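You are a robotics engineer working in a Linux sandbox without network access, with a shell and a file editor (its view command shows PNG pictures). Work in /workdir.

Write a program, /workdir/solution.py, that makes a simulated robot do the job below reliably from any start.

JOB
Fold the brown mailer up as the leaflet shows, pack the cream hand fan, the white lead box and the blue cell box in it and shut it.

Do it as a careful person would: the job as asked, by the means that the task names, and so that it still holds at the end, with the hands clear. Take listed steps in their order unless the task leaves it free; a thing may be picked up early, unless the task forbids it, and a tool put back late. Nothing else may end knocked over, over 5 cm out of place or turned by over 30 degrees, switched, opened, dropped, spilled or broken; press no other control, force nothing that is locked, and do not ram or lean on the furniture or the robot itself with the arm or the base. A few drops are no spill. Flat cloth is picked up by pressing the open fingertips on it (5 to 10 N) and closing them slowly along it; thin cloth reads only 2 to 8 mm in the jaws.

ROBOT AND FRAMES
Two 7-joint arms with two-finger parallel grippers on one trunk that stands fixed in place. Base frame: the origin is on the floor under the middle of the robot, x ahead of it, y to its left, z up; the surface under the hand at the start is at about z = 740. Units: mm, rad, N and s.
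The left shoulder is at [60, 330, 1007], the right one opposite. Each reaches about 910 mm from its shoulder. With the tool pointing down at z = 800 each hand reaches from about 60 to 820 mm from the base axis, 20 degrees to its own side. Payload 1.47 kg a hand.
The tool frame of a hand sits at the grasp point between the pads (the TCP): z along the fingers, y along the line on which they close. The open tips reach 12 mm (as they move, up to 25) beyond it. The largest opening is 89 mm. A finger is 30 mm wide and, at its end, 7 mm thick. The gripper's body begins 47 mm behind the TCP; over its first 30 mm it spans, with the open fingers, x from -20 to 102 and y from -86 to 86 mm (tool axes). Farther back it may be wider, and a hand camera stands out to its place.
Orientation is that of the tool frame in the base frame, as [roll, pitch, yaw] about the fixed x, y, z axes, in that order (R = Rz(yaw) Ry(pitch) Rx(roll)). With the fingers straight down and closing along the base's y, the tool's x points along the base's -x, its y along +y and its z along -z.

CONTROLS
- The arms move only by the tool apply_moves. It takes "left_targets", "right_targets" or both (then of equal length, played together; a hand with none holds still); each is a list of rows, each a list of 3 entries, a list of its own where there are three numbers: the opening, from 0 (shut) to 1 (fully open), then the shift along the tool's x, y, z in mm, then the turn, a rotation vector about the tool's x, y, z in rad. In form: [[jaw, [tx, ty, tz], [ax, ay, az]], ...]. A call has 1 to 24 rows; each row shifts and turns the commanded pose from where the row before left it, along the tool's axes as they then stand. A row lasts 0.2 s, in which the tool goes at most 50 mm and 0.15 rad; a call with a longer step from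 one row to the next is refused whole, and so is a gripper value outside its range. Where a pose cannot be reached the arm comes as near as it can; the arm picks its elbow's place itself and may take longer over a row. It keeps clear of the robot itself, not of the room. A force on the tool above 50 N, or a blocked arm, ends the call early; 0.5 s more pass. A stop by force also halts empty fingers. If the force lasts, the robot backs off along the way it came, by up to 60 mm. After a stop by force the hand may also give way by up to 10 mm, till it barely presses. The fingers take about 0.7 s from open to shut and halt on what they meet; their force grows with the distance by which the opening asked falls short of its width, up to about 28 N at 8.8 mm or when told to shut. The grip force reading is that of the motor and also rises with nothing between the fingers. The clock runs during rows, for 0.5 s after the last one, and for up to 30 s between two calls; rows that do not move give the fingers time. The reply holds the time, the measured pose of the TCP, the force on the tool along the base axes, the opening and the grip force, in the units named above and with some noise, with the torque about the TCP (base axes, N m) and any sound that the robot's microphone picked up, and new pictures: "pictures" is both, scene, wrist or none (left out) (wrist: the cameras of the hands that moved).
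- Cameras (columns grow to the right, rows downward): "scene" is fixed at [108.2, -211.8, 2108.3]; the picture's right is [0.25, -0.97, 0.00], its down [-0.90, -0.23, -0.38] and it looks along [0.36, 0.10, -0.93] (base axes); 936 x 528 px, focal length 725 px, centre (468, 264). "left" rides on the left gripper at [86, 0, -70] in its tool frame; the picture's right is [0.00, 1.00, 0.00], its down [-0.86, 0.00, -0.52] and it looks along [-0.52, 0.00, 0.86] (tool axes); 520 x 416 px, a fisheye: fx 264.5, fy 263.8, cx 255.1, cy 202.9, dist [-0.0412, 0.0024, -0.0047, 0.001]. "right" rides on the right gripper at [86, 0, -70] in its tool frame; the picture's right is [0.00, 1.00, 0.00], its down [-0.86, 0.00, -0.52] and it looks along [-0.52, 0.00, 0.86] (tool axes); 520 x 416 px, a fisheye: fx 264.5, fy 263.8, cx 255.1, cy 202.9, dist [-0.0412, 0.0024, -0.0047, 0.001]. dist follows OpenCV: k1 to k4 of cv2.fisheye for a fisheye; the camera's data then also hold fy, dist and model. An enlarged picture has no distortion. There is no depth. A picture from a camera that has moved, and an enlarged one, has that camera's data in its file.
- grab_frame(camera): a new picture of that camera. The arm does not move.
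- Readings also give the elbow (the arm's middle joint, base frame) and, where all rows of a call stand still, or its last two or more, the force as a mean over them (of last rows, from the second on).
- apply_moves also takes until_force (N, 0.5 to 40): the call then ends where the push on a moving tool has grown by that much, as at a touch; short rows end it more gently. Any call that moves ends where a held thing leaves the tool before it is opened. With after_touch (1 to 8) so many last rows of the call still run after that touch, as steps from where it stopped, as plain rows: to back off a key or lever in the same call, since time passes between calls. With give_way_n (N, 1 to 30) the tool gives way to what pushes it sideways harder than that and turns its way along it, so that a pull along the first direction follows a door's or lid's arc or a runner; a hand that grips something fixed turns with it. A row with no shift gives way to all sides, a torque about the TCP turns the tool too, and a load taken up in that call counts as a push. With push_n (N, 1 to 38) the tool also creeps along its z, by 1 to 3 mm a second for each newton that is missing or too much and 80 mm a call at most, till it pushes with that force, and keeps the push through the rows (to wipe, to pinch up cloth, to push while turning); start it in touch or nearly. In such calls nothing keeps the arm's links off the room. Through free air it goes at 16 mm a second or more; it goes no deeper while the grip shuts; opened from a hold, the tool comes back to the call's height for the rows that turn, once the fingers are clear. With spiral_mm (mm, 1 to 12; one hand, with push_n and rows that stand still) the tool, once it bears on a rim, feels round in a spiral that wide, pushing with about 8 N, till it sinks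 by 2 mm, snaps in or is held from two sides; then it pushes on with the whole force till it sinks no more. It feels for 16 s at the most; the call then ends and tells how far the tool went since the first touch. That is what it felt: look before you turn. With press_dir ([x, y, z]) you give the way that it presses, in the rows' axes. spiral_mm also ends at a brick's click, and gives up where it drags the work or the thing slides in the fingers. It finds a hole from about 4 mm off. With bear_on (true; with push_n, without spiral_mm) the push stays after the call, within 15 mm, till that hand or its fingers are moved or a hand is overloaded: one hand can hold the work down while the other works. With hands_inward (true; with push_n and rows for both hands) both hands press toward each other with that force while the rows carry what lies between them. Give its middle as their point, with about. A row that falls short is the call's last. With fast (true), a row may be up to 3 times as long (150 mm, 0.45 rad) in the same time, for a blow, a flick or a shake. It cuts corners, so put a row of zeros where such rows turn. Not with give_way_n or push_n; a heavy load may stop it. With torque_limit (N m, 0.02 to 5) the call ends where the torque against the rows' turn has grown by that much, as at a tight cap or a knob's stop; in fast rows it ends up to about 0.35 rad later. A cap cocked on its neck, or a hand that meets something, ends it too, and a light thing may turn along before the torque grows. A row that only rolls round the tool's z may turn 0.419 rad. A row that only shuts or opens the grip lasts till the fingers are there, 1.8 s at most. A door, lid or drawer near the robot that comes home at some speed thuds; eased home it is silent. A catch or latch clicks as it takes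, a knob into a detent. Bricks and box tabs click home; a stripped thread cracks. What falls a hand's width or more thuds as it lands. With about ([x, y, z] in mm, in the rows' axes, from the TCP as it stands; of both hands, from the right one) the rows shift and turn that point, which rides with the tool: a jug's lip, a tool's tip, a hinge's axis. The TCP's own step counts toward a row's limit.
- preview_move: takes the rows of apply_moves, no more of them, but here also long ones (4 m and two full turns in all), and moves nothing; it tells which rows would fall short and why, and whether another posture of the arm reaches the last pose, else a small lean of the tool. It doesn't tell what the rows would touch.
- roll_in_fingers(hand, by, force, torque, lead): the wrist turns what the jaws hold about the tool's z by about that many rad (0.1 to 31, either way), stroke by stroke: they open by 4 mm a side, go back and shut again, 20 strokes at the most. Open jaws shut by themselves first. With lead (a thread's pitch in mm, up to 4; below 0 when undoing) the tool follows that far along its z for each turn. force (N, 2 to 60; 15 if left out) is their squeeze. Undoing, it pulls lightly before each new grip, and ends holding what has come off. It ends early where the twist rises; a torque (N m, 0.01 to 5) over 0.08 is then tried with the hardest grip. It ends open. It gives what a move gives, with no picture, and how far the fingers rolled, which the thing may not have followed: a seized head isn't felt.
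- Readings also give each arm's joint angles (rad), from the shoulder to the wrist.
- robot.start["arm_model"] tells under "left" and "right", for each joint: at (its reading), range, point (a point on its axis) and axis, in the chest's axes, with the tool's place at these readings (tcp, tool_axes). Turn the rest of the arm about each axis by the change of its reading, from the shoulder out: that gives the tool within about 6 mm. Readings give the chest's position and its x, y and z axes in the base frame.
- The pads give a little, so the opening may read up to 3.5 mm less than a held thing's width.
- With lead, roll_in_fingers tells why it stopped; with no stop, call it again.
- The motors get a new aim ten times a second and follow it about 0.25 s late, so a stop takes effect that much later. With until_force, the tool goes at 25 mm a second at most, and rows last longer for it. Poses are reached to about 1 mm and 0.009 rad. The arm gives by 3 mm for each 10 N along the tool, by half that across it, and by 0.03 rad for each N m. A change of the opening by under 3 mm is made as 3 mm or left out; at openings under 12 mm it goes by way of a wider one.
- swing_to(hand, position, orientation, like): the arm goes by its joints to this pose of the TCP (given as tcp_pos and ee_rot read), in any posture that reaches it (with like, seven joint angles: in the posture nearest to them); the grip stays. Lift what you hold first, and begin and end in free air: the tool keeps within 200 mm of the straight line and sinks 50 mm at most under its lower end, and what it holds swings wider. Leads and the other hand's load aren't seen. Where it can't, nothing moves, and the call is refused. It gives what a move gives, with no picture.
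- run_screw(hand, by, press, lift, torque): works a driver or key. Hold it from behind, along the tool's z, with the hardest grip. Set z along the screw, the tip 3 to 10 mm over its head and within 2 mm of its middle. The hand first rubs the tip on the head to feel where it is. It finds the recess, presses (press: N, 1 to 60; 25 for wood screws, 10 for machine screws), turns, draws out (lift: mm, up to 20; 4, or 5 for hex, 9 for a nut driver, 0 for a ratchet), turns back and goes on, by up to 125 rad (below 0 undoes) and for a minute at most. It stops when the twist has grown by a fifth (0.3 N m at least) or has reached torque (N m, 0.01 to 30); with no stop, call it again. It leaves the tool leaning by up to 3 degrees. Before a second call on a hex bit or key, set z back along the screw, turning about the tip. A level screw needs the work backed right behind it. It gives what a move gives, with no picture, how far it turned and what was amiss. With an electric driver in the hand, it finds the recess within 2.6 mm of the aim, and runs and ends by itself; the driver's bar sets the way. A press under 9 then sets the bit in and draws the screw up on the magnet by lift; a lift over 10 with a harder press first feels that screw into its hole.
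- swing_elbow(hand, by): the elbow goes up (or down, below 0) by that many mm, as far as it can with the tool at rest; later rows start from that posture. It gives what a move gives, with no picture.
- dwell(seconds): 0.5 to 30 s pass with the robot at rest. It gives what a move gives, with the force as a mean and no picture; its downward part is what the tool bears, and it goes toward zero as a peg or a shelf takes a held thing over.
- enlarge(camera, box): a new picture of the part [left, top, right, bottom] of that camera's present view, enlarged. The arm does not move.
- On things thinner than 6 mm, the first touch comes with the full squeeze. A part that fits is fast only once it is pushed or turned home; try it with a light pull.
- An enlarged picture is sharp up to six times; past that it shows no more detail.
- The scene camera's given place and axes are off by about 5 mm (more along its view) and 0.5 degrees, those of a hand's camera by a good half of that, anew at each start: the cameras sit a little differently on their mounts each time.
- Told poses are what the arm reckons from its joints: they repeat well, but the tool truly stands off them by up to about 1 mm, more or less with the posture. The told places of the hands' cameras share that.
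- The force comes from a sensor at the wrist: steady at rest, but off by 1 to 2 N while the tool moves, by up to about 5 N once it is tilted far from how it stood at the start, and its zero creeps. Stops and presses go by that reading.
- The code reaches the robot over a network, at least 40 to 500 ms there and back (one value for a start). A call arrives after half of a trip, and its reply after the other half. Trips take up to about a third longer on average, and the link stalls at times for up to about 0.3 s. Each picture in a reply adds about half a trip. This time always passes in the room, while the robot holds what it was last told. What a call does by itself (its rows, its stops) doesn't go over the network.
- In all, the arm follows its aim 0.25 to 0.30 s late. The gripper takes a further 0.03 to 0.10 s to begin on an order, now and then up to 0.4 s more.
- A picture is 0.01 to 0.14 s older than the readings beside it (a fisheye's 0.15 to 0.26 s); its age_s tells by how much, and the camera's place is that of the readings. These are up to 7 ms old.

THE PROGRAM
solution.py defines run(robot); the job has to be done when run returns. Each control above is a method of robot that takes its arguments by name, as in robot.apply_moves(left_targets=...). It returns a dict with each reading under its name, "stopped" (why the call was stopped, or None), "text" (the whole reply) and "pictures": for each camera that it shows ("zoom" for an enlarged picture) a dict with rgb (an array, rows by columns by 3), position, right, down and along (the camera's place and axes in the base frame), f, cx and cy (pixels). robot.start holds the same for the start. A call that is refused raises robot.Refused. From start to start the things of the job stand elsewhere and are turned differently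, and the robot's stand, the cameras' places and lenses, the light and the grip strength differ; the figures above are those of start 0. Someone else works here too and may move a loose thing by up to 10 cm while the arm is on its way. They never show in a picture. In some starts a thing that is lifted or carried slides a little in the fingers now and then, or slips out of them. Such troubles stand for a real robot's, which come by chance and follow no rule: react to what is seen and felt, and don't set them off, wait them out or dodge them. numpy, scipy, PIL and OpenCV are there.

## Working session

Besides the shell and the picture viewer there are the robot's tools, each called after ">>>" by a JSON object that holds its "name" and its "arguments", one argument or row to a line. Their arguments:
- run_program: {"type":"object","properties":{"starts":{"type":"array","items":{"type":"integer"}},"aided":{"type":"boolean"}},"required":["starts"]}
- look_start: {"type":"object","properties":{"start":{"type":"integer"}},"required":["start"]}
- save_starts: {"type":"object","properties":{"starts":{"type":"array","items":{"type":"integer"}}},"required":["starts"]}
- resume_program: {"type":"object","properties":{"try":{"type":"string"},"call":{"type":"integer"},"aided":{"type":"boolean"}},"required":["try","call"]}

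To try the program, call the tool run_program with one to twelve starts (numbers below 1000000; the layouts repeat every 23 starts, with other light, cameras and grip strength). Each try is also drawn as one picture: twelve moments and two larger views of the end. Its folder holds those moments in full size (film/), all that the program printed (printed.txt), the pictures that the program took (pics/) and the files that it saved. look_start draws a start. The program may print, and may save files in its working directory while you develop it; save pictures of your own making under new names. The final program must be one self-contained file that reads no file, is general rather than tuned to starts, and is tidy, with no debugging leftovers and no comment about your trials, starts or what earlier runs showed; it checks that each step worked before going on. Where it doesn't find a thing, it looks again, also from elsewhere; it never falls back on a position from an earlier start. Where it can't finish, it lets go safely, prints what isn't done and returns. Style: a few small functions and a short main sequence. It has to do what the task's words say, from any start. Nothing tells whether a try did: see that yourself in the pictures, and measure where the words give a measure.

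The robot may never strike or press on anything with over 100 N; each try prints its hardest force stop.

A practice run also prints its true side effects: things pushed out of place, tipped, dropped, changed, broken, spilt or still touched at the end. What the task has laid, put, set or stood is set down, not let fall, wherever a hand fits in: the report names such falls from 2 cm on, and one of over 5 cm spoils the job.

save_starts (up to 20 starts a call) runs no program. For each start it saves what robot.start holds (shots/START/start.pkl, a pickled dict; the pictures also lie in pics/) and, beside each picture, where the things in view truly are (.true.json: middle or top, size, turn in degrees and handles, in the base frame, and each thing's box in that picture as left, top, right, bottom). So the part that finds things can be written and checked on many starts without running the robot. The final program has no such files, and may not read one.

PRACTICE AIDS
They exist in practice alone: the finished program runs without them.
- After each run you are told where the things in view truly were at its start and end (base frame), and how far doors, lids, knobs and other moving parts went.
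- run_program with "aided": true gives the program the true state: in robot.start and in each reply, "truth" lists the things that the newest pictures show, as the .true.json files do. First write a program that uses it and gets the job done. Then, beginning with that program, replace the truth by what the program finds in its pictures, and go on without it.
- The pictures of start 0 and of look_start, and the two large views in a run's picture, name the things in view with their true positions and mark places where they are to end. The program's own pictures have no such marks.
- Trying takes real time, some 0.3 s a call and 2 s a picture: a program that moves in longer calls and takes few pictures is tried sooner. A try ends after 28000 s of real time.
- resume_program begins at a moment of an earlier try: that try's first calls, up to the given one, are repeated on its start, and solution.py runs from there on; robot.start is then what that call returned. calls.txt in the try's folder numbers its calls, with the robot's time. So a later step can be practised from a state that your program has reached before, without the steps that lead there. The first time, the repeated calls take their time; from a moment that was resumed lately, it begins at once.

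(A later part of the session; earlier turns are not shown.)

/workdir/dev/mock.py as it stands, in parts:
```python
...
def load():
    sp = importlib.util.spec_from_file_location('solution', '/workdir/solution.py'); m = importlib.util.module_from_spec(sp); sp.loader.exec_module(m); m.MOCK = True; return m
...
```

```bash
cd /workdir; cat dev/p/e_find.py dev/p/k_items.py
```

```text
def lookout(s):
    return tips((s * 240, -40, 300), (s * 18, -28))


def outer_lookout(s):
    return tips((s * 190, 20, 300), (s * 8, 0), s * U)


def inner_lookout(s):
    return tips((s * 270, 40, 190), (s * 25, 0), 0.3 * V - s * U)


def view_from(rig, where, pictures='wrist'):
    """Raise both hands, take them to these lookouts, or as near as they come, and give the pictures."""
    low = {s: pose((s * 30, -20, 260 - rig.here(s)[2, 3])) @ rig.here(s) for s in HAND if rig.here(s)[2, 3] < 200}
    if low:
        rig.attempt(low)
    for s in HAND:
        rig.unwind(s)
    rig.attempt({s: where(s) for s in HAND})
    for s in HAND:
        rig.raise_elbow(s)
    rig.attempt({s: rig.here(s) for s in HAND}, {s: OPEN for s in HAND}, pictures=pictures)
    return rig.pictures()


def votes(rig, pictures, frame, reach, step, plus, minus):
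    """A plan of the table in which the pictures vote for the colours plus and against the colours minus."""
    plans = [plan_view(picture, rig.error[camera], frame, reach, step) for camera, picture in pictures]
    return np.sign(sum(np.float32(np.any([m[c] for c in plus], 0)) - np.any([m[c] for c in minus], 0) for m in plans))


def footprint(solids, reach, step):
    mask = np.zeros([2 * reach // step + 1] * 2, np.uint8)
    for corners in solids:
        cv2.fillConvexPoly(mask, cv2.convexHull(np.int32((corners[:, :2] + reach) / step + 0.5)), 1)
    return mask


def search_blank(rig, pictures):
    """Slide and turn the flat blank's shape over a plan of the table."""
    plan, best = votes(rig, pictures, on_table(500, 0, 0), 900, 6, ['card'], GROUND), []
    for yaw in range(-180, 180, 4):
        shape = np.float32(footprint(mailer_solids(turned(Z, yaw)), 420, 6))
        _, score, _, (x, y) = cv2.minMaxLoc(cv2.filter2D(plan, -1, 1.3 * shape - 0.3 * cv2.dilate(shape, np.ones((15, 15))), borderType=0))
        best.append((score / shape.sum(), 500 + 6 * x - 900, 6 * y - 900, yaw))
    score, *place = max(best)
    return on_table(*place) if score > 0.4 else None


def calibrate(rig, pictures):
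    """Fit the flat blank's place and the hand cameras' mounting errors to pictures taken from several sides."""
    def model(x):
        return mailer_solids(on_table(*x[:3])), {'left': x[3:9], 'right': x[9:]}
    x, miss, _ = fit(pictures, ['card'], GROUND, model, lying(rig.box, 0.5) + ([(0, 3, 2)] * 3 + [(0, 0.3, 0.3)] * 3) * 2)
    rig.note('calibrate', miss, x[3:])  # DEV
    rig.box = on_table(*x[:3])
    rig.error.update(model(x)[1])
    return miss < 0.03


def find_edge(rig, pictures):
    """The table's front edge, as a frame with x along it and y onto the table."""
    frame, best = rig.box @ pose(-100 * V), []
    plan = votes(rig, pictures, frame, 450, 2, ['table'], ['floor'])
    points, sign = 2.0 * np.argwhere(plan)[:, ::-1] - 450, plan[plan != 0]
    for yaw in np.arange(-50, 50, 0.25):
        profile = np.bincount(np.int32(points @ [-sin(yaw), cos(yaw)] + 700.5), sign, 1400)
        rise = np.convolve(profile, np.r_[np.linspace(0, 1, 12), 0, np.linspace(-1, 0, 12)], 'same')
        best.append((rise.max(), yaw, rise.argmax() - 700))
    score, yaw, offset = max(best)
    rig.note('edge score', score)  # DEV
    return frame @ turned(Z, yaw) @ pose(offset * V) if score > 200 else None


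def measure(rig, pictures, expected, worst=0.04):
    """Fit the mailer's place and the named creases, from their expected and their former angles. Tells whether it fits."""
    def model(x):
        return mailer_solids(on_table(*x[:3]), **{**rig.fold, **dict(zip(expected, x[3:]))}), rig.error
    place, fits = rig.box, []
    for angles in [expected.values(), [rig.fold.get(name, 0) for name in expected]] * 2:
        x, miss, seen = fit(pictures, ['card'], GROUND, model, lying(place, 0.5) + [(deg, 20, 2) for deg in angles])
        rig.compare(x, expected, miss, seen)  # DEV
        place = on_table(*x[:3])
        fits.append((miss if seen > 0.3 else 1, x.tolist()))
        if min(fits)[0] < 0.04:
            break
    miss, x = min(fits)
    if miss < worst:
        rig.box = on_table(*x[:3])
        rig.fold.update(zip(expected, x[3:]))
    return miss < worst


def look(rig, **expected):
    """Measure the mailer from the lookouts: the named creases, and those that can still swing."""
    loose = ['lid'] if rig.fold.get('left_outer', 0) > 80 else ['lid', 'front', 'back']
    expected = {**{name: rig.fold.get(name, 0) for name in loose}, **expected}
    if not any(measure(rig, view_from(rig, where), expected, worst) for where, worst in ((lookout, 0.04), (outer_lookout, 0.05), (lookout, 0.08))):
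        raise Stuck('the mailer does not look as it should')


def sight(rig, name, picture, guess):
    """Fit an item to one picture. Gives its place, the share of it that misses and the share in view."""
    own = ITEMS[name].colours
    x, miss, seen = fit([picture], own, [c for c in (*GROUND, 'card', 'blue') if c not in own],
                        lambda x: (item_solids(name, on_table(*x)), rig.error), lying(guess, 1.5))
    rig.note('sight', name, picture[0], x, miss, seen)  # DEV
    return on_table(*x), miss, seen


def blobs(rig, name, camera, picture):
    """First guesses at an item: patches of its colour and size that the table or the card surrounds."""
    item, plan = ITEMS[name], plan_view(picture, rig.error[camera], on_table(500, 0, 0, 12), 750, 3)
    area, mask = footprint(item.solids, 120, 3).sum(), np.uint8(np.any([plan[c] for c in item.colours], 0))
    mask = cv2.morphologyEx(cv2.morphologyEx(mask, cv2.MORPH_CLOSE, np.ones((3, 3))), cv2.MORPH_OPEN, np.ones((4, 4)))
    for blob in cv2.findContours(mask, cv2.RETR_EXTERNAL, cv2.CHAIN_APPROX_NONE)[0]:
        (x, y), (w, h), yaw = cv2.minAreaRect(blob)
        if 0.5 < cv2.contourArea(blob) / area < 2.5 and max(w, h) < 3.3 * np.sqrt(area):
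            inside, near = (cv2.drawContours(np.zeros_like(mask), [blob], 0, 1, width) > 0 for width in (-1, 12))
            blue = plan['blue'][inside].mean() > 0.15
            if blue == ('blue' in item.colours) and (plan['table'] | plan['card'])[near & ~inside].mean() > 0.4:
                for flip in (0, 180)[:len(item.solids)]:
                    yield on_table(500 + 3 * x - 750, 3 * y - 750, yaw + 90 * (h > w) + flip)


def search_item(rig, name, pictures, within):
    """Take the best fit of the item on the working part of the table, near enough to its last place. Tells whether there is one."""
    last, fits = rig.items.get(name, rig.box), []
    for camera, picture in pictures:
        for guess in blobs(rig, name, camera, picture):
            taken = any(apart(guess, place) < 45 for other, place in rig.items.items() if other != name)
            if apart(guess, last) < within and 0 < step_between(rig.edge, guess)[0][1] < 540 and not taken:
                place, miss, seen = sight(rig, name, (camera, picture), guess)
                if miss < 0.25 and seen > 0.6:
                    fits.append((miss + (1 - seen) / 2 + apart(guess, last) / 2000 + 0.1 * (camera == 'scene'), place))
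    if fits:
        rig.items[name] = min(fits, key=lambda found: found[0])[1]
    return bool(fits)


def find_item(rig, name, pictures=()):
    """Search the pictures at hand, and then new ones from the lookouts and from over both sides of the table."""
    def aside(v):
        return lambda s: tips((s * 380, v, 280), (0, -15))
    if not search_item(rig, name, pictures, 650):
        if not any(search_item(rig, name, view_from(rig, where, 'both'), 650) for where in (lookout, aside(-80), aside(120), outer_lookout)):
            raise Stuck(f'the {name} is not to be seen')


def shows(rig, name, place):
    """Whether the picture just taken has the item's own colour over enough of this place."""
    (camera, picture), solids, own = rig.pictures()[0], item_solids(name, place), ITEMS[name].colours[:1]
    view = Outline(picture, rig.error[camera], solids, own, [c for c in (*GROUND, 'card', 'blue', 'pale') if c not in own])
    wanted = view.shrunk(view.drawn(solids, rig.error[camera]))
    rig.note('shows', (wanted * view.shown).sum() / (wanted.sum() + 1), wanted.sum())  # DEV
    return (wanted * view.shown).sum() > 0.45 * wanted.sum()


def survey(rig):
    """Find the blank, the table's edge and the items. Gives the pictures that were taken."""
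    blank = search_blank(rig, rig.pictures())
    for s in sorted(HAND, key=lambda s: s * rig.aim[s][1, 3]):
        rig.swing(s, tips((s * 260, 0, 300), cam=s * U))
    for _ in range(3):
        if blank is not None:
            rig.box = blank
            pictures = [p for where in (outer_lookout, inner_lookout, lookout) for p in view_from(rig, where, 'both')][::-1]
            close = [p for p in pictures if p[0] != 'scene']
            rig.edge = find_edge(rig, close) if calibrate(rig, close) else None
            if rig.edge is not None:
                for name in ITEMS:
                    find_item(rig, name, pictures)
                return pictures
        blank = search_blank(rig, view_from(rig, lookout, 'both'))
    raise Stuck("the flat mailer or the table's edge is not to be seen")


def pick(rig, name):
    """Grip the item, looking again on the way in case it has been moved. Gives the hand's pose in the item's frame."""
    s, _, solids, along, width, height, _ = ITEMS[name]
    hold = tips((along, 0, height), cam=U, gap=width)

    def grasp():
        if len(solids) == 1 and (np.linalg.inv(rig.box) @ rig.items[name])[:3, 0] @ (V + 0.6 * U) < 0:
            rig.items[name] = rig.items[name] @ turned(Z, 180)
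        return np.linalg.inv(rig.box) @ rig.items[name] @ hold

    for _ in range(5):
        wide = width + (12 if inside(rig, name) else 26)
        over = rig.attempt({s: pose(110 * Z) @ grasp()}, {s: wide}, rest=1, pictures='wrist')
        if not (over and search_item(rig, name, rig.pictures(), 160)):
            find_item(rig, name)
            continue
        rig.move({s: [pose(110 * Z) @ grasp(), pose(55 * Z) @ grasp()]}, speed=30)
        if rig.attempt({s: grasp()}, speed=10, until_force=5, pictures='wrist'):
            place, miss, seen = sight(rig, name, rig.pictures()[0], rig.items[name])
            shift, turn = step_between(rig.items[name], place)
            if inside(rig, name) or miss < 0.35 and seen > 0.3 and np.linalg.norm(shift) < 7 and abs(turn[2]) < 0.15:
                if 15 < rig.grip(s, 0) < width + 5:
                    return hold
                rig.grip(s, wide)
        rig.shift(s, 110 * Z)
    raise Stuck(f'the {name} cannot be gripped')


def inside(rig, name):
    return np.all(np.abs(step_between(rig.box, rig.items[name])[0][:2]) < [HALF_U, HALF_V])


def carry(rig, name, way, T):
    """Take the held item along a way and lower it until it bears; let go if that is near the hand pose T. Tells whether it was."""
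    s, width = ITEMS[name].hand, rig.opening(ITEMS[name].hand)
    if not (rig.attempt({s: way}, speed=35, rest=1) and rig.holds(s)):
        return False
    if rig.attempt({s: pose(14 * Z) @ T}, speed=10, until_force=4):
        rig.attempt({s: pose(-3 * Z) @ T}, speed=3, until_force=3)
    rig.note('set down', rig.here(s)[2, 3] - T[2, 3])  # DEV
    if not rig.holds(s) or rig.here(s)[2, 3] > T[2, 3] + 12:
        return False
    rig.grip(s, width + 7)
    return True


def park(rig, name, place):
    s = ITEMS[name].hand
    for _ in range(3):
        pick(rig, name)
        there = pose(step_between(rig.box, place)[0] - step_between(rig.box, rig.items[name])[0]) @ rig.here(s)
        if carry(rig, name, [pose(30 * Z) @ rig.here(s), pose(30 * Z) @ there], there):
            rig.items[name] = pose(place[:3, 3], rig.items[name][:3, :3])
            return rig.shift(s, 110 * Z)
        rig.let_go()
    raise Stuck(f'the {name} cannot be set aside')


def clear_space(rig, pictures, route):
    """Move each item that lies where the blank or the hands will pass to the nearest free part of the table."""
    spot, reach, step = route[-1], 700, 4
    local = np.linalg.inv(spot)
    passed = [c for A, B in zip(route, route[1:]) for k in range(7) for c in mailer_solids(local @ between(A, B, k / 6))]
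    passed = footprint(passed + [bar(-265, 265, 800, 0, 0)], reach, step)
    bare = cv2.medianBlur(votes(rig, pictures, spot, reach, step, ['table'], []), 5) > 0
    shifts = sorted(((u, v) for u in range(-300, 301, 10) for v in range(-300, 301, 10)), key=lambda d: np.hypot(*d))

    def room(area, name, place):
        solids = item_solids(name, local @ place)
        points = np.vstack(solids + [c.mean(0) for c in solids])[:, :2]
        return step * area[tuple(np.clip(np.int32((points + reach) / step + 0.5), 0, len(area) - 1).T[::-1])].min()

    def distances(mask):
        return cv2.distanceTransform(np.uint8(mask), cv2.DIST_L2, 3)

    def under(name):
        return cv2.dilate(footprint(item_solids(name, local @ rig.items[name]), reach, step), np.ones((7, 7))) > 0

    for name, item in ITEMS.items():
        bare |= under(name)
        if room(distances(passed == 0), name, rig.items[name]) < 18:
            area = distances(bare & (passed == 0) & ~np.any([under(other) for other in ITEMS if other != name], 0))
            places = (spot @ pose((*d, 0)) @ local @ rig.items[name] for d in shifts)
            place = next((T for T in places if room(area, name, T) > 32 and 260 < from_shoulder(item.hand, T) < 620), None)
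            if place is None:
                raise Stuck(f'there is no room to set the {name} aside')
            park(rig, name, place)


def pack(rig, name):
    """Lay the item in its place; one that does not go down there is put back and gripped anew."""
    s, (u, v, turn, lean) = ITEMS[name].hand, ITEMS[name].berth
    berth = pose((u, v, CARD)) @ turned(Z, turn)
    for _ in range(4):
        hold = pick(rig, name)
        start, there = rig.here(s), berth @ turned(U, lean) @ hold
        way = [pose(88 * Z) @ start, pose((s * 300, -20, 88)) @ turned(Z, 90 - s * 45) @ hold, pose(85 * Z) @ there]
        laid = carry(rig, name, way, there)
        if rig.holds(s) and not carry(rig, name, way[::-1], start):
            raise Stuck(f'the {name} can be neither packed nor put back')
        rig.move({s: rig.here(s) @ pose(-85 * Z)}, speed=25, rest=1, pictures='wrist')
        done = laid and shows(rig, name, rig.box @ berth)
        pictures = rig.pictures()
        rig.move({s: [pose((s * 100, -30, 40)) @ rig.here(s), lookout(s)]})
        if done:
            rig.items[name] = rig.box @ berth
            return
        look(rig)
        find_item(rig, name, rig.pictures() + pictures)
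    raise Stuck(f'the {name} does not stay in its place')
```

```bash
cd /workdir; cat dev/gist dev/lg dev/cut dev/rp; ls runs | tail -12; ls runs/081_start63; dev/lg 081_start63 | tail -60 | cut -c1-210
```

```text
#!/bin/bash
# gist RUN : slips, retries and stops of each try of a run
for d in /workdir/runs/$1_*; do echo -n "$(basename $d): "; grep -E "^==|^slid|left the tool|^set down|^lid top|its limit|out of reach|refused" $d/log.txt | sed -E 's/^== (raise the|turn the|fold the|bend the|lead the)? ?//; s/ears in/ears/; s/^[0-9]+ t[0-9]+ ([a-z_]+):[0-9]+ (.*)!! stopped in row ([0-9]+).*left the tool.*/[SLIP \1 row \3 \2]/; s/^([0-9]+) t[0-9]+ ([a-z_]+):.*out of reach.*/[reach \1 \2]/; s/^([0-9]+) t[0-9]+ ([a-z_]+):.*its limit.*/[LIMIT \1 \2]/; s/set down (-?[0-9]+).*/d\1/; s/slid (-?[0-9]+).*/s\1/; s/ F\[[^]]*\]//g; s/ (wall|in)$//' | tr '\n' ';'; echo; done
#!/bin/bash
# lg RUN : the gist of each log of a run
for d in /workdir/runs/$1_*; do echo "### $(basename $d)"; grep -E "${2:-LOOK|==|!!|moved|calib|set down}" $d/log.txt | grep -v -E "was asked|by asked" | cut -c1-${3:-220}; done
#!/bin/bash
# cut RUNDIR FROM TO [N]: a part of a log
sed -n "/$2/,/$3/p" /workdir/runs/$1/log.txt | grep -v -E "raise_elbow|view_from|drag_to_edge" | sed 's/; the commanded.*//; s/the force on the tool changed by asked./touch/' | cut -c1-${5:-190} | head -${4:-60}
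#!/bin/bash
# rp RUN N [STAGE] : set the replay point (no arguments: none) and build; with STAGE: begin there without the tape
cd /workdir
if [ -z "$1" ]; then v=None; else v="('$(basename $(ls -d runs/$1* | head -1))', $2${3:+, \"$3\"})"; fi
sed -i "s/^REPLAY = .*/REPLAY = $v/" dev/p/y_dev.py; dev/mk; grep ^REPLAY solution.py
079_start53
079_start59
079_start62
080_start47
080_start52
080_start62
081_start46
081_start49
081_start55
081_start57
081_start63
081_start65
calls.txt
film
film.png
log.txt
pics
printed.txt
solution.py
tape.pkl
### 081_start63_*grep: /workdir/runs/081_start63_*/log.txt: No such file or directory
```

```bash
cd /workdir; dev/cut 081_start63 "== bend the wings" "XXX" 80 230; cat runs/081_start63/printed.txt | head
```

```text
== bend the wings in
226 t553 fold_wings:897 l[-208  -13  255] F[0 0 0] g70 r[207 -14 256] F[0 0 0] g70
227 t555 fold_wings:898 l[-146   77  184] F[0 0 0] g70 r[145  76 186] F[0 0 1] g70
228 t557 fold_wings:899 l[-143   77  179] F[0 0 0] g3 r[142  76 180] F[0 0 0] g3
229 t563 fold_wings:901 r[113  41 180] F[ 1  1 -1] g3
   moved cream hand fan [-12.7   3.3  24. ] yaw 126 tilt 4
   moved white lead box [ 48.  -52.2  13. ] yaw 180 tilt 0
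   moved blue cell box [51.1 -6.2 14. ] yaw 198 tilt 0
230 t564 fold_wings:901 r[124  45 180] F[1 1 0] g3
231 t570 fold_wings:901 l[-113   41  179] F[-1  0  0] g3
232 t571 fold_wings:901 l[-125   45  179] F[-2  0  1] g3
233 t572 fold_wings:902 l[-125   45  179] F[0 0 0] g24 r[124  45 179] F[-1  1  0] g24
234 t574 fold_wings:903 l[-206    6  229] F[ 0 -1  0] g24 r[206   6 230] F[-1  1  0] g24
LOOK [454.    5.2 -88.9] moved [ 0.  -1.1 -0.3] miss 0.010 seen 0.80 l=-0 lw=60 rw=59 | true d=[-0.8  0.1 -0.1] t0 lfe=90 liw=92 llw=58 low=90 lwt=87 rfe=90 riw=92 rlw=57 row=90 rwt=87
== bend the tuck flap in
239 t585 flatten_wings:912 l[-164   76  158] F[0 0 0] g64 r[165  76 160] F[1 2 1] g64
240 t588 flatten_wings:913 l[-78  76 159] F[-1 -1  1] g64 r[ 77  75 160] F[2 2 1] g64
241 t590 flatten_wings:914 l[-72  76 157] F[ 0 -1  0] g8 r[ 73  76 157] F[1 2 1] g8
242 t592 flatten_wings:915 l[-72  76 157] F[0 0 0] g8 r[ 73  76 157] F[1 2 1] g8
243 t593 leave:923 r[ 78  75 160] F[2 2 1] g64
244 t595 leave:924 r[170  76 160] F[1 2 1] g64
245 t598 fold_tuck:927 r[ 19 114 261] F[1 0 0] g0
246 t604 fold_tuck:928 r[ 37  49 265] F[0 0 0] g0
247 t606 fold_tuck:928 r[ 80  49 294] F[0 0 0] g0
248 t607 leave:923 l[-77  76 159] F[ 0 -1  0] g65
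249 t609 leave:924 l[-170   76  159] F[0 0 0] g64
LOOK [455.2   5.  -89.5] moved [ 0.2  1.2 -0.6] miss 0.007 seen 0.79 l=-2 lw=102 rw=95 t=56 | true d=[ 0.  -0.2  0.5] t0 lfe=90 liw=92 llw=104 low=90 lwt=87 rfe=90 riw=92 rlw=96 row=90 rwt=87 tf=56
== lead the tuck flap in
255 t624 lead_flap_in:948 l[-39 116  40] F[0 0 0] g0 r[ -1  71 277] F[0 0 0] g55
256 t626 lead_flap_in:949 l[ 0 91 31] F[0 0 0] g0
257 t631 lead_flap_in:950 r[ -1 -30 111] F[ 0 -3  6] g58
258 t633 lead_flap_in:951 r[ -1 -39  86] F[-1 -3  4] g58
259 t635 lead_flap_in:952 r[  0 -56  98] F[1 0 1] g60
   moved cream hand fan [-11.   -8.1  24. ] yaw 127 tilt 4
   moved white lead box [ 51.5 -65.6  13. ] yaw 181 tilt 0
   moved blue cell box [ 53.9 -16.6  14. ] yaw 199 tilt 0
260 t637 lead_flap_in:953 r[ -1 -60  74] F[-1  0  3] g60
261 t639 lead_flap_in:954 l[-184  111  130] F[1 0 0] g0 r[ -1 -59 119] F[0 0 0] g60
LOOK [444.6   4.  -88.8] moved [  0.9 -10.5   0.7] miss 0.008 seen 0.99 l=86 t=95 | true d=[ 0.   0.4 -0.2] t0 lbe=90 lfe=90 liw=93 llw=100 low=90 lwt=87 rfe=90 riw=92 rlw=96 row=90 rwt=87
267 t652 press_lid:960 r[  0 -49 107] F[0 0 0] g0
268 t655 press_lid:961 r[  0 -48  72] F[0 1 2] g0 !! stopped in row 9 (right hand): touch
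lid top 4.32
269 t656 press_lid:964 r[  1 -49 137] F[1 0 0] g0
LOOK [444.9   4.4 -88.9] moved [-0.4  0.2 -0.1] miss 0.006 seen 0.99 l=86 | true d=[ 0.4  0.1 -0.1] t0 lbe=90 lfe=90 liw=93 llw=100 low=90 lwt=87 rfe=90 riw=92 rlw=96 row=90 rwt=87
['== lead the tuck flap in'] 952s real
```

View /workdir/runs/081_start63/film.png

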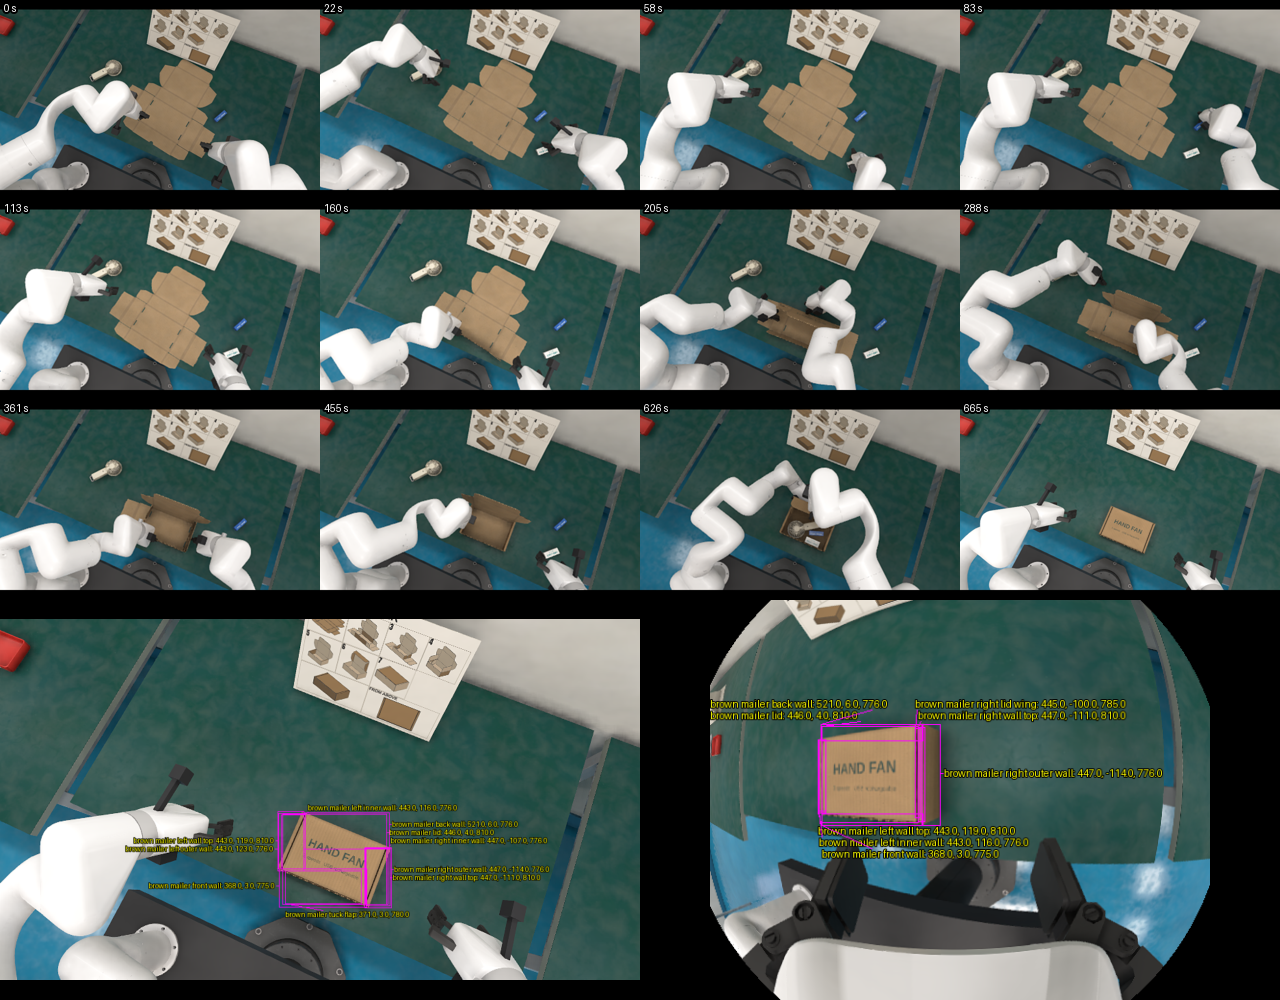

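```bash
cd /workdir; dev/cut 081_start49 "== raise the back" "== turn the right" 70 250
```

```text
== raise the back wall
75 t159 pinch_front_wall:738 l[-62 -91 108] F[-1  0  0] g70
76 t161 pinch_front_wall:739 l[-62 -77  47] F[0 0 0] g70
77 t162 pinch_front_wall:740 l[-60 -77  42] F[0 0 1] g3
78 t164 slide:749 l[-59 -76  43] F[0 0 0] g3 r[244 -44 311] F[0 0 0] g89
LOOK [450.9   2.3 -88.5] moved [0.6 0.9 1.1] miss 0.011 seen 0.85 b=2 l=-3 | true d=[-1.7  1.2 -0.5] t0 fw=89 lfe=-3 rfe=-3
79 t168 raise_lid:788 l[-95 -77 116] F[0 0 0] g3 r[241 127 199] F[0 1 0] g0
80 t170 raise_lid:789 r[190 218  76] F[0 1 0] g0
81 t172 raise_lid:790 r[107 217  70] F[0 0 0] g0
82 t176 set_down:778 l[-62 -76  42] F[-2  0  1] g3 r[123 218  69] F[ 2  0 -1] g0
83 t177 set_down:779 r[123 218  69] F[ 2  1 -1] g0
slid 0.25
84 t179 raise_lid:792 l[-63 -77  46] F[0 0 0] g60
85 t180 raise_lid:794 l[-63 -78 126] F[-1 -1  0] g60
86 t182 raise_lid:795 l[-25  -6  57] F[0 0 0] g0
87 t183 raise_lid:796 l[-25  -3  16] F[-2  1  8] g0
88 t185 raise_lid:796 l[-25  -2  10] F[-1  1 10] g0
89 t187 raise_lid:796 l[-25  -2   7] F[-3 -1 15] g0
90 t189 raise_lid:797 r[124 148 140] F[0 1 0] g0 !! stopped in row 10 (left hand): the force on the tool passed its limit at 50 N (the reading
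91 t191 let_go:195 r[186 152 172] F[0 1 0] g0
92 t192 let_go:195 l[-49 -19  71] F[0 0 0] g0
LOOK [436.    7.2 -98.3] moved [ -5.3 -14.7  -9.8] miss 0.036 seen 0.99 l=-4 f=80 b=3 lbe=-1 rbe=1 | true d=[1.  1.1 0.3] t14 fw=70 rfe=-3
== raise the back wall
98 t207 pinch_front_wall:738 r[ 62 -91 107] F[0 0 0] g70
99 t208 pinch_front_wall:739 r[ 62 -77  47] F[0 0 0] g70
100 t210 pinch_front_wall:740 r[ 61 -77  42] F[0 0 0] g3
101 t212 slide:749 l[-244  -46  309] F[ 0 -1  0] g89 r[ 60 -77  41] F[0 0 0] g3
LOOK [443.6   4.3 -90.8] moved [-1.5 -6.4 -1.2] miss 0.016 seen 0.83 b=6 l=-4 | true d=[3.2 5.5 0.8] t12 bw=16 fw=78 rfe=-3
102 t216 raise_lid:788 l[-240  125  198] F[1 0 2] g0 r[ 95 -70 114] F[-1  0  0] g3
103 t218 raise_lid:789 l[-190  216   73] F[0 0 1] g0
104 t219 raise_lid:790 l[-108  216   68] F[ 0 -1  0] g0
105 t224 set_down:778 l[-125  217   67] F[-2  0  0] g0 r[ 63 -70  40] F[1 0 0] g3
106 t225 set_down:779 l[-125  217   67] F[-2  0  0] g0
slid -0.125
107 t227 raise_lid:792 r[ 63 -70  44] F[0 0 0] g60
108 t228 raise_lid:794 r[ 63 -70 124] F[0 0 0] g60
109 t230 raise_lid:795 r[25 -6 56] F[0 0 0] g0
110 t231 raise_lid:796 r[25 -6 10] F[0 1 1] g0
111 t233 raise_lid:796 r[25 -6  8] F[ 4 -4 14] g0
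112 t234 raise_lid:796 r[25 -6  8] F[ 2 -1 16] g0
113 t238 raise_lid:797 l[-124   79  154] F[0 1 2] g0
114 t240 raise_lid:798 l[-124  212   75] F[0 0 0] g0
115 t242 raise_lid:799 r[ 26  -7 110] F[0 0 0] g0
116 t244 fold_back_wall:806 r[166 -11  30] F[0 0 0] g0
117 t246 fold_back_wall:807 r[166 -10  14] F[0 0 0] g0
118 t247 fold_back_wall:807 r[165 -11   9] F[ 2 -7 21] g0
119 t249 fold_back_wall:807 r[165 -11   9] F[ 0 -5 20] g0
120 t254 fold_back_wall:810 l[40 78 55] F[0 2 3] g0
121 t259 fold_back_wall:811 l[37 41 36] F[-7  9 32] g0
122 t267 fold_back_wall:812 l[37 34 23] F[-4  7 14] g0 r[166 -11   9] F[ 1 -5 20] g0
123 t271 fold_back_wall:813 l[-231  118  101] F[0 0 0] g0
124 t272 fold_back_wall:814 r[196 -12 112] F[0 0 0] g0
LOOK [448.4  -3.  -90.7] moved [7.2 5.  0.2] miss 0.016 seen 0.99 l=-1 f=66 b=100 lbe=-41 rbe=-41 | true d=[ 0.  -1.4 -0.3] t0 rbe=-40 rfe=-4
== turn the right ears in
```

```bash
cd /workdir; ls runs/081_start49/pics | head -60 | tr '\n' ' '; ls runs/081_start49/film; sed -n 88,102p runs/081_start49/calls.txt | cut -c1-200; grep "^90 " runs/081_start49/log.txt
```

```text
000_left.json 000_left.png 000_right.json 000_right.png 000_scene.json 000_scene.png 008_left.json 008_left.png 008_right.json 008_right.png 008_scene.json 008_scene.png 013_left.json 013_left.png 013_right.json 013_right.png 013_scene.json 013_scene.png 018_left.json 018_left.png 018_right.json 018_right.png 018_scene.json 018_scene.png 019_left.json 019_left.png 022_left.json 022_left.png 031_right.json 031_right.png 034_right.json 034_right.png 043_right.json 043_right.png 045_right.json 045_right.png 059_left.json 059_left.png 059_right.json 059_right.png 073_left.json 073_left.png 073_right.json 073_right.png 094_left.json 094_left.png 094_right.json 094_right.png 099_left.json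 099_left.png 099_right.json 099_right.png 122_left.json 122_left.png 122_right.json 122_right.png 127_left.json 127_left.png 127_right.json 127_right.png 00_0s.png
01_24s.png
02_59s.png
03_84s.png
04_126s.png
05_161s.png
06_224s.png
07_287s.png
08_397s.png
09_496s.png
10_646s.png
11_701s.png
88 185.2 s apply_moves
89 186.6 s apply_moves
90 189.2 s apply_moves
91 190.7 s apply_moves
92 192.3 s apply_moves
93 194.1 s apply_moves
94 197.2 s apply_moves
95 198.3 s swing_elbow
96 199.3 s swing_elbow
97 200.8 s apply_moves
98 206.9 s apply_moves
99 208.5 s apply_moves
100 210.1 s apply_moves
101 212.0 s apply_moves
102 215.7 s apply_moves
90 t189 raise_lid:797 r[124 148 140] F[0 1 0] g0 !! stopped in row 10 (left hand): the force on the tool passed its limit at 50 N (the reading
```

View /workdir/runs/081_start49/film.png

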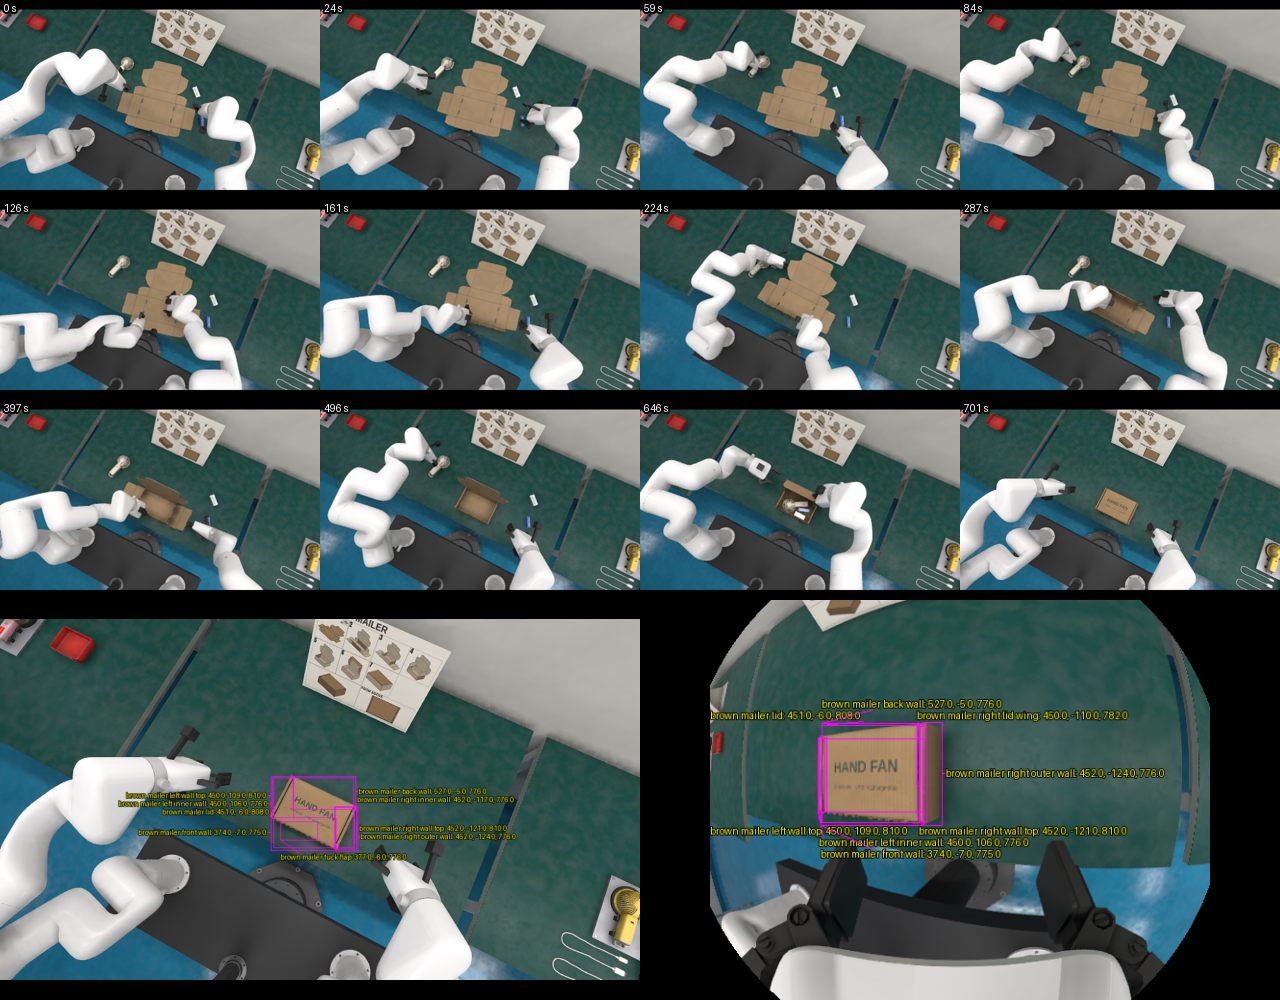

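```bash
cd /workdir; python3 - <<'E'
import pickle, zlib
t=pickle.load(open('runs/081_start49/tape.pkl','rb'))
for i in (87,88,89,90):
    r=pickle.loads(zlib.decompress(t[i][1]))
    print(i, r['stopped']); print('   ', {k:v for k,v in r.items() if k.startswith('left') and 'joint' not in k})
r=pickle.loads(zlib.decompress(t[90][1])); print(r['text'][:1500])
E
for d in runs/08[01]_* runs/07[89]_*; do echo $d; grep -E "raise_lid:(79[67])" $d/log.txt | head -4 | cut -c1-100 | tr '\n' '|'; echo; done 2>/dev/null | head -40
```

```text
87 None
    {'left_tcp_pos': [441.0, 35.1, 778.7], 'left_ee_rot': [2.869, 0.324, 1.511], 'left_contact_force': [0.5, 1.9, 8.3], 'left_wrist_torque': [0.02, -0.1, -0.01], 'left_finger_gap': 0.0, 'left_grasp_force': 16.7, 'left_elbow': [189.0, 284.9, 1272.1]}
88 None
    {'left_tcp_pos': [441.6, 35.1, 772.8], 'left_ee_rot': [2.866, 0.325, 1.511], 'left_contact_force': [0.6, 1.3, 10.1], 'left_mean force': [0.62, 1.34, 10.0], 'left_still pressing with': 15, 'left_wrist_torque': [0.11, -0.07, 0.0], 'left_finger_gap': 0.0, 'left_grasp_force': 18.4, 'left_elbow': [193.1, 282.1, 1269.0]}
89 None
    {'left_tcp_pos': [441.9, 35.0, 769.1], 'left_ee_rot': [2.866, 0.325, 1.511], 'left_contact_force': [-1.0, 2.7, 14.7], 'left_mean force': [-0.35, 2.68, 13.34], 'left_still pressing with': 15, 'left_wrist_torque': [0.16, -0.01, 0.0], 'left_finger_gap': 0.0, 'left_grasp_force': 18.3, 'left_elbow': [196.1, 280.0, 1267.0]}
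90 stopped in row 10 (left hand): the force on the tool passed its limit at 50 N (the readings are from after the stop); the commanded pose is now the measured one
    {'left_tcp_pos': [442.7, 35.9, 770.7], 'left_ee_rot': [2.866, 0.321, 1.513], 'left_contact_force': [-1.2, 0.4, 2.7], 'left_wrist_torque': [-0.09, 0.0, -0.03], 'left_finger_gap': 0.0, 'left_grasp_force': 18.7, 'left_elbow': [194.0, 279.9, 1267.8]}
time: 189.2
left_tcp_pos: [442.7, 35.9, 770.7]
left_ee_rot: [2.866, 0.321, 1.513]
left_contact_force: [-1.2, 0.4, 2.7]
left_wrist_torque: [-0.09, 0.0, -0.03]
left_finger_gap: 0.0
left_grasp_force: 18.7
left_joint angles: [0.206, 0.335, 0.426, 2.525, 0.108, -0.094, 2.03]
left_elbow: [194.0, 279.9, 1267.8]
right_tcp_pos: [604.0, -139.2, 892.0]
right_ee_rot: [-2.061, 0.03, 0.096]
right_contact_force: [1.1, -0.1, 0.3]
right_wrist_torque: [-0.08, 0.0, 0.08]
right_finger_gap: 0.0
right_grasp_force: 17.0
right_joint angles: [0.173, 0.588, -0.239, 1.726, 1.216, 1.426, -0.712]
right_elbow: [264.2, -307.0, 1223.0]
right joints allow a turn about the tool's z of: [3.665, -2.269]
chest position: [-0.0, 0.2, 1007.0]
chest axes: [[1.0, 0.0, 0.0002], [0.0, 1.0, -0.0002], [-0.0002, 0.0002, 1.0]]
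stops so far: 1, the hardest at 50 N
stopped in row 10 (left hand): the force on the tool passed its limit at 50 N (the readings are from after the stop); the commanded pose is now the measured one
runs/080_start47
87 t168 raise_lid:796 l[-25  -3  15] F[-1  2 10] g0|88 t169 raise_lid:796 l[-24  -3  10] F[-1  3 11] g0|89 t170 raise_lid:796 l[-24  -3   7] F[-1  0 13] g0|90 t174 raise_lid:797 r[123  77 157] F[0 1 0] g0|
runs/080_start52
67 t138 raise_lid:796 l[-24  -3  16] F[-2  0  9] g0|68 t139 raise_lid:796 l[-25  -2  11] F[-2  2 10] g0|69 t141 raise_lid:796 l[-25  -2   8] F[-2 -1 15] g0|70 t144 raise_lid:797 r[122  80 155] F[-1  1  1] g0|
runs/080_start62
76 t176 raise_lid:796 l[-25  -3  16] F[-1  1 10] g0|77 t178 raise_lid:796 l[-25  -3  10] F[-1  2 10] g0|78 t179 raise_lid:796 l[-25  -3   8] F[-2 -2 16] g0|79 t183 raise_lid:797 r[123  79 156] F[0 2 0] g0|
runs/081_start46
58 t131 raise_lid:796 l[-25  -2  15] F[-1  0 10] g0|59 t133 raise_lid:796 l[-24  -2   9] F[-1  1  9] g0|60 t134 raise_lid:796 l[-24  -1   7] F[-2 -2 15] g0|61 t138 raise_lid:797 r[123  80 155] F[-1  1  0] g0|
runs/081_start49
87 t183 raise_lid:796 l[-25  -3  16] F[-2  1  8] g0|88 t185 raise_lid:796 l[-25  -2  10] F[-1  1 10] g0|89 t187 raise_lid:796 l[-25  -2   7] F[-3 -1 15] g0|90 t189 raise_lid:797 r[124 148 140] F[0 1 0] g0 !! stopped in row 10 (left hand): the force on the |
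runs/081_start55
90 t200 raise_lid:796 l[-24  -2  15] F[-1  2 10] g0|91 t202 raise_lid:796 l[-24  -2   9] F[ 0  2 12] g0|92 t203 raise_lid:796 l[-24  -2   9] F[-1  0 14] g0|93 t207 raise_lid:797 r[123  81 156] F[2 1 1] g0|
runs/081_start57
89 t222 raise_lid:796 l[-26  -2  16] F[-1  1  9] g0|90 t224 raise_lid:796 l[-26  -1  10] F[0 1 9] g0|91 t226 raise_lid:796 l[-25  -1   7] F[-2 -1 15] g0|92 t230 raise_lid:797 r[122  79 155] F[1 1 2] g0|
runs/081_start63
82 t182 raise_lid:796 l[-24  -2  16] F[ 0 -1 10] g0|83 t184 raise_lid:796 l[-24  -1  10] F[-1  1 10] g0|84 t185 raise_lid:796 l[-24  -1   8] F[-3 -1 15] g0|85 t189 raise_lid:797 r[122  80 155] F[2 1 2] g0|
runs/081_start65
78 t152 raise_lid:796 l[-25  -2  15] F[0 2 9] g0|79 t154 raise_lid:796 l[-25  -1  10] F[ 0  3 10] g0|80 t155 raise_lid:796 l[-25  -1   7] F[-2 -1 15] g0|81 t159 raise_lid:797 r[124  80 156] F[0 2 2] g0|
runs/078_start30

runs/079_start47

runs/079_start52

runs/079_start53

runs/079_start59

runs/079_start62
```

```bash
cd /workdir; cat dev/jn.py; cat > dev/hold.py <<'E'
import pickle, zlib, glob, re, sys, os
for d in sorted(glob.glob('/workdir/runs/0[78]*')):
    if not os.path.exists(d+'/tape.pkl') or not os.path.exists(d+'/log.txt'): continue
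    t=pickle.load(open(d+'/tape.pkl','rb'))
    for l in open(d+'/log.txt'):
        if 'its limit' in l:
            i=int(l.split()[0]); r=pickle.loads(zlib.decompress(t[i][1]))
            h='left' if '(left hand)' in r['stopped'] else 'right'
            print(os.path.basename(d), l.split()[2], i, r['stopped'][:32], r[h+'_joint angles'], re.findall('hardest at \d+', r['text']))
E
python3 dev/hold.py
```

```text
import pickle,zlib,sys,glob,re,numpy as np
np.set_printoptions(precision=1,suppress=True,linewidth=200,floatmode='fixed',sign=' ')
d=glob.glob(f'/workdir/runs/{sys.argv[1]}')[0]; L=pickle.load(open(d+'/tape.pkl','rb')); pat=sys.argv[2]; last=None
for l in open(d+'/log.txt'):
    m=re.match(r'(\d+) t\d+ (\S+)',l)
    if m and re.search(pat,m[2]):
        r=pickle.loads(zlib.decompress(L[int(m[1])][1]))
        if 'left_elbow' in r: print(m[1],m[2][:22].ljust(22),*(f"{np.array(r[h+'_joint angles'])} {np.int32(r[h+'_elbow'])}" for h in ('left','right')))
074_start30 fold_back_wall:801 100 stopped in row 9 (left hand): th [-0.679, 0.339, 0.829, 2.498, 0.895, 0.499, -0.037] ['hardest at 50']
075_start30 fold_back_wall:800 100 stopped in row 8 (left hand): th [-0.572, 0.309, 0.73, 2.491, 0.944, 0.532, -0.065] ['hardest at 50']
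081_start49 raise_lid:797 90 stopped in row 10 (left hand): t [0.206, 0.335, 0.426, 2.525, 0.108, -0.094, 2.03] ['hardest at 50']/workdir/dev/hold.py:9: SyntaxWarning: invalid escape sequence '\d'
  print(os.path.basename(d), l.split()[2], i, r['stopped'][:32], r[h+'_joint angles'], re.findall('hardest at \d+', r['text']))
```

```bash
cd /workdir; for r in 081_start49 081_start63 081_start46 080_start47 080_start52 081_start57; do echo $r; python3 dev/jn.py $r "raise_lid:79[67]" | head -4 | tail -2; done; grep -B4 -A3 "its limit" runs/074_start30/log.txt runs/075_start30/log.txt | cut -c1-210
```

```text
081_start49
89 raise_lid:796          [ 0.2  0.3  0.4  2.5  0.1 -0.1  2.0] [  196   280  1267] [ 0.0  1.0 -0.1  1.5  1.5  1.5 -0.9] [ 331 -332 1131]
90 raise_lid:797          [ 0.2  0.3  0.4  2.5  0.1 -0.1  2.0] [  194   279  1267] [ 0.2  0.6 -0.2  1.7  1.2  1.4 -0.7] [ 264 -307 1223]
081_start63
84 raise_lid:796          [ 0.1  0.4  0.5  2.5 -0.0 -0.1  2.1] [  201   286  1265] [ 0.4  1.0 -0.6  1.5  1.8  1.8 -0.9] [ 328 -264 1116]
85 raise_lid:797          [ 0.1  0.4  0.5  2.5 -0.0 -0.1  2.1] [  201   286  1265] [ 0.7  0.7 -0.9  1.7  1.2  1.8 -0.6] [ 244 -224 1216]
081_start46
60 raise_lid:796          [ 0.2  0.3  0.5  2.5  0.4 -0.1  1.8] [  196   278  1267] [-0.3  0.9  0.3  1.6  1.3  1.2 -0.9] [ 321 -391 1136]
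61 raise_lid:797          [ 0.2  0.3  0.5  2.5  0.4 -0.1  1.8] [  196   278  1267] [-0.1  0.5  0.2  1.8  0.8  1.4 -0.4] [ 238 -344 1244]
080_start47
89 raise_lid:796          [-1.3 -0.4  2.3  2.5  1.7  0.2  0.9] [   69   192  1269] [ 1.9 -1.7 -1.8  2.0 -0.3  0.7 -0.1] [ 213 -579  952]
90 raise_lid:797          [-1.3 -0.4  2.3  2.5  1.7  0.2  0.9] [   69   190  1270] [ 1.9 -1.2 -1.6  2.1 -0.3  1.1  0.3] [ 204 -565 1118]
080_start52
69 raise_lid:796          [ 0.1  0.4  0.5  2.4 -0.2 -0.0  2.2] [  227   297  1251] [-0.2  1.1  0.1  1.3  1.3  1.4 -0.8] [ 341 -369 1098]
70 raise_lid:797          [ 0.1  0.4  0.5  2.4 -0.2 -0.0  2.2] [  227   297  1251] [ 0.0  0.6  0.0  1.5  0.8  1.5 -0.4] [ 275 -327 1212]
081_start57
91 raise_lid:796          [ 0.1  0.4  0.5  2.5  0.0 -0.1  2.1] [  201   285  1265] [ 0.2  1.0 -0.4  1.5  1.7  1.6 -0.9] [ 328 -290 1130]
92 raise_lid:797          [ 0.1  0.4  0.5  2.5  0.0 -0.1  2.1] [  200   286  1265] [ 0.5  0.6 -0.6  1.7  1.0  1.7 -0.6] [ 240 -260 1233]
runs/074_start30/log.txt-98 t212 fold_back_wall:798 l[-167  -10    9] F[-1 -6 19] g0
runs/074_start30/log.txt-   snap d=[-12.   -0.4   4.4] t0 bw=43 fw=72 lfe=-3 rlw=6
runs/074_start30/log.txt-99 t214 fold_back_wall:798 l[-167  -10    9] F[ 0 -4 20] g0
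runs/074_start30/log.txt-   snap d=[-12.   -0.4   4.4] t0 bw=43 fw=72 lfe=-3 rlw=6
runs/074_start30/log.txt:100 t216 fold_back_wall:801 r[ 96 128 145] F[ 1  1 -1] g0 !! stopped in row 9 (left hand): the force on the tool passed its limit at 50 N (the readings
runs/074_start30/log.txt-   snap d=[-12.9  -5.5   2.4] t1 bw=74 lfe=-3 l=4 rlw=6
runs/074_start30/log.txt-101 t218 let_go:194 r[153 137 183] F[0 1 0] g0
runs/074_start30/log.txt-102 t219 let_go:194 l[-208  -10   65] F[1 0 0] g0
--
runs/075_start30/log.txt-98 t214 fold_back_wall:797 l[-165  -11    9] F[-1 -6 18] g0
runs/075_start30/log.txt-   snap d=[-12.    6.6   4.4] t0 bw=46 fw=72 lfe=-3 rlw=3
runs/075_start30/log.txt-99 t215 fold_back_wall:797 l[-165  -11    9] F[-1 -5 20] g0
runs/075_start30/log.txt-   snap d=[-12.    6.6   4.4] t0 bw=46 fw=72 lfe=-3 rlw=3
runs/075_start30/log.txt:100 t217 fold_back_wall:800 r[102 141 142] F[0 0 0] g0 !! stopped in row 8 (left hand): the force on the tool passed its limit at 50 N (the readings
runs/075_start30/log.txt-   snap d=[-12.    3.6   3.4] t1 fw=72 lfe=-3 l=3 rlw=5
runs/075_start30/log.txt-101 t219 let_go:194 r[164 146 175] F[0 1 0] g0
runs/075_start30/log.txt-102 t221 let_go:194 l[-207  -11   65] F[0 0 0] g0
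```

>>> {"name": "look_start", "arguments": {
  "start": 18
}}

```text
time: 0.0
left_tcp_pos: [338.8, 452.9, 989.1]
left_ee_rot: [3.141, -0.002, -3.14]
left_contact_force: [0.0, 0.0, 0.0]
left_wrist_torque: [0.0, 0.0, 0.0]
left_finger_gap: 88.7
left_grasp_force: 0.1
left_joint angles: [-0.918, -0.649, 0.412, 2.499, 0.258, 1.262, 2.478]
left_elbow: [-8.0, 207.0, 1269.0]
right_tcp_pos: [458.2, 65.0, 1031.4]
right_ee_rot: [-3.141, 0.0, -3.14]
right_contact_force: [0.0, 0.0, 0.0]
right_wrist_torque: [0.0, 0.0, 0.0]
right_finger_gap: 88.7
right_grasp_force: 0.1
right_joint angles: [0.709, 0.29, 0.089, 1.491, -0.026, 1.363, -2.344]
right_elbow: [158.7, -238.9, 1272.9]
chest position: [0.1, -0.0, 1007.0]
chest axes: [[1.0, 0.0004, 0.0], [-0.0004, 1.0, 0.0], [0.0, 0.0, 1.0]]
pictures: runs/082_start18/pics/000_scene.png, runs/082_start18/pics/000_right.png, runs/082_start18/pics/000_left.png
```

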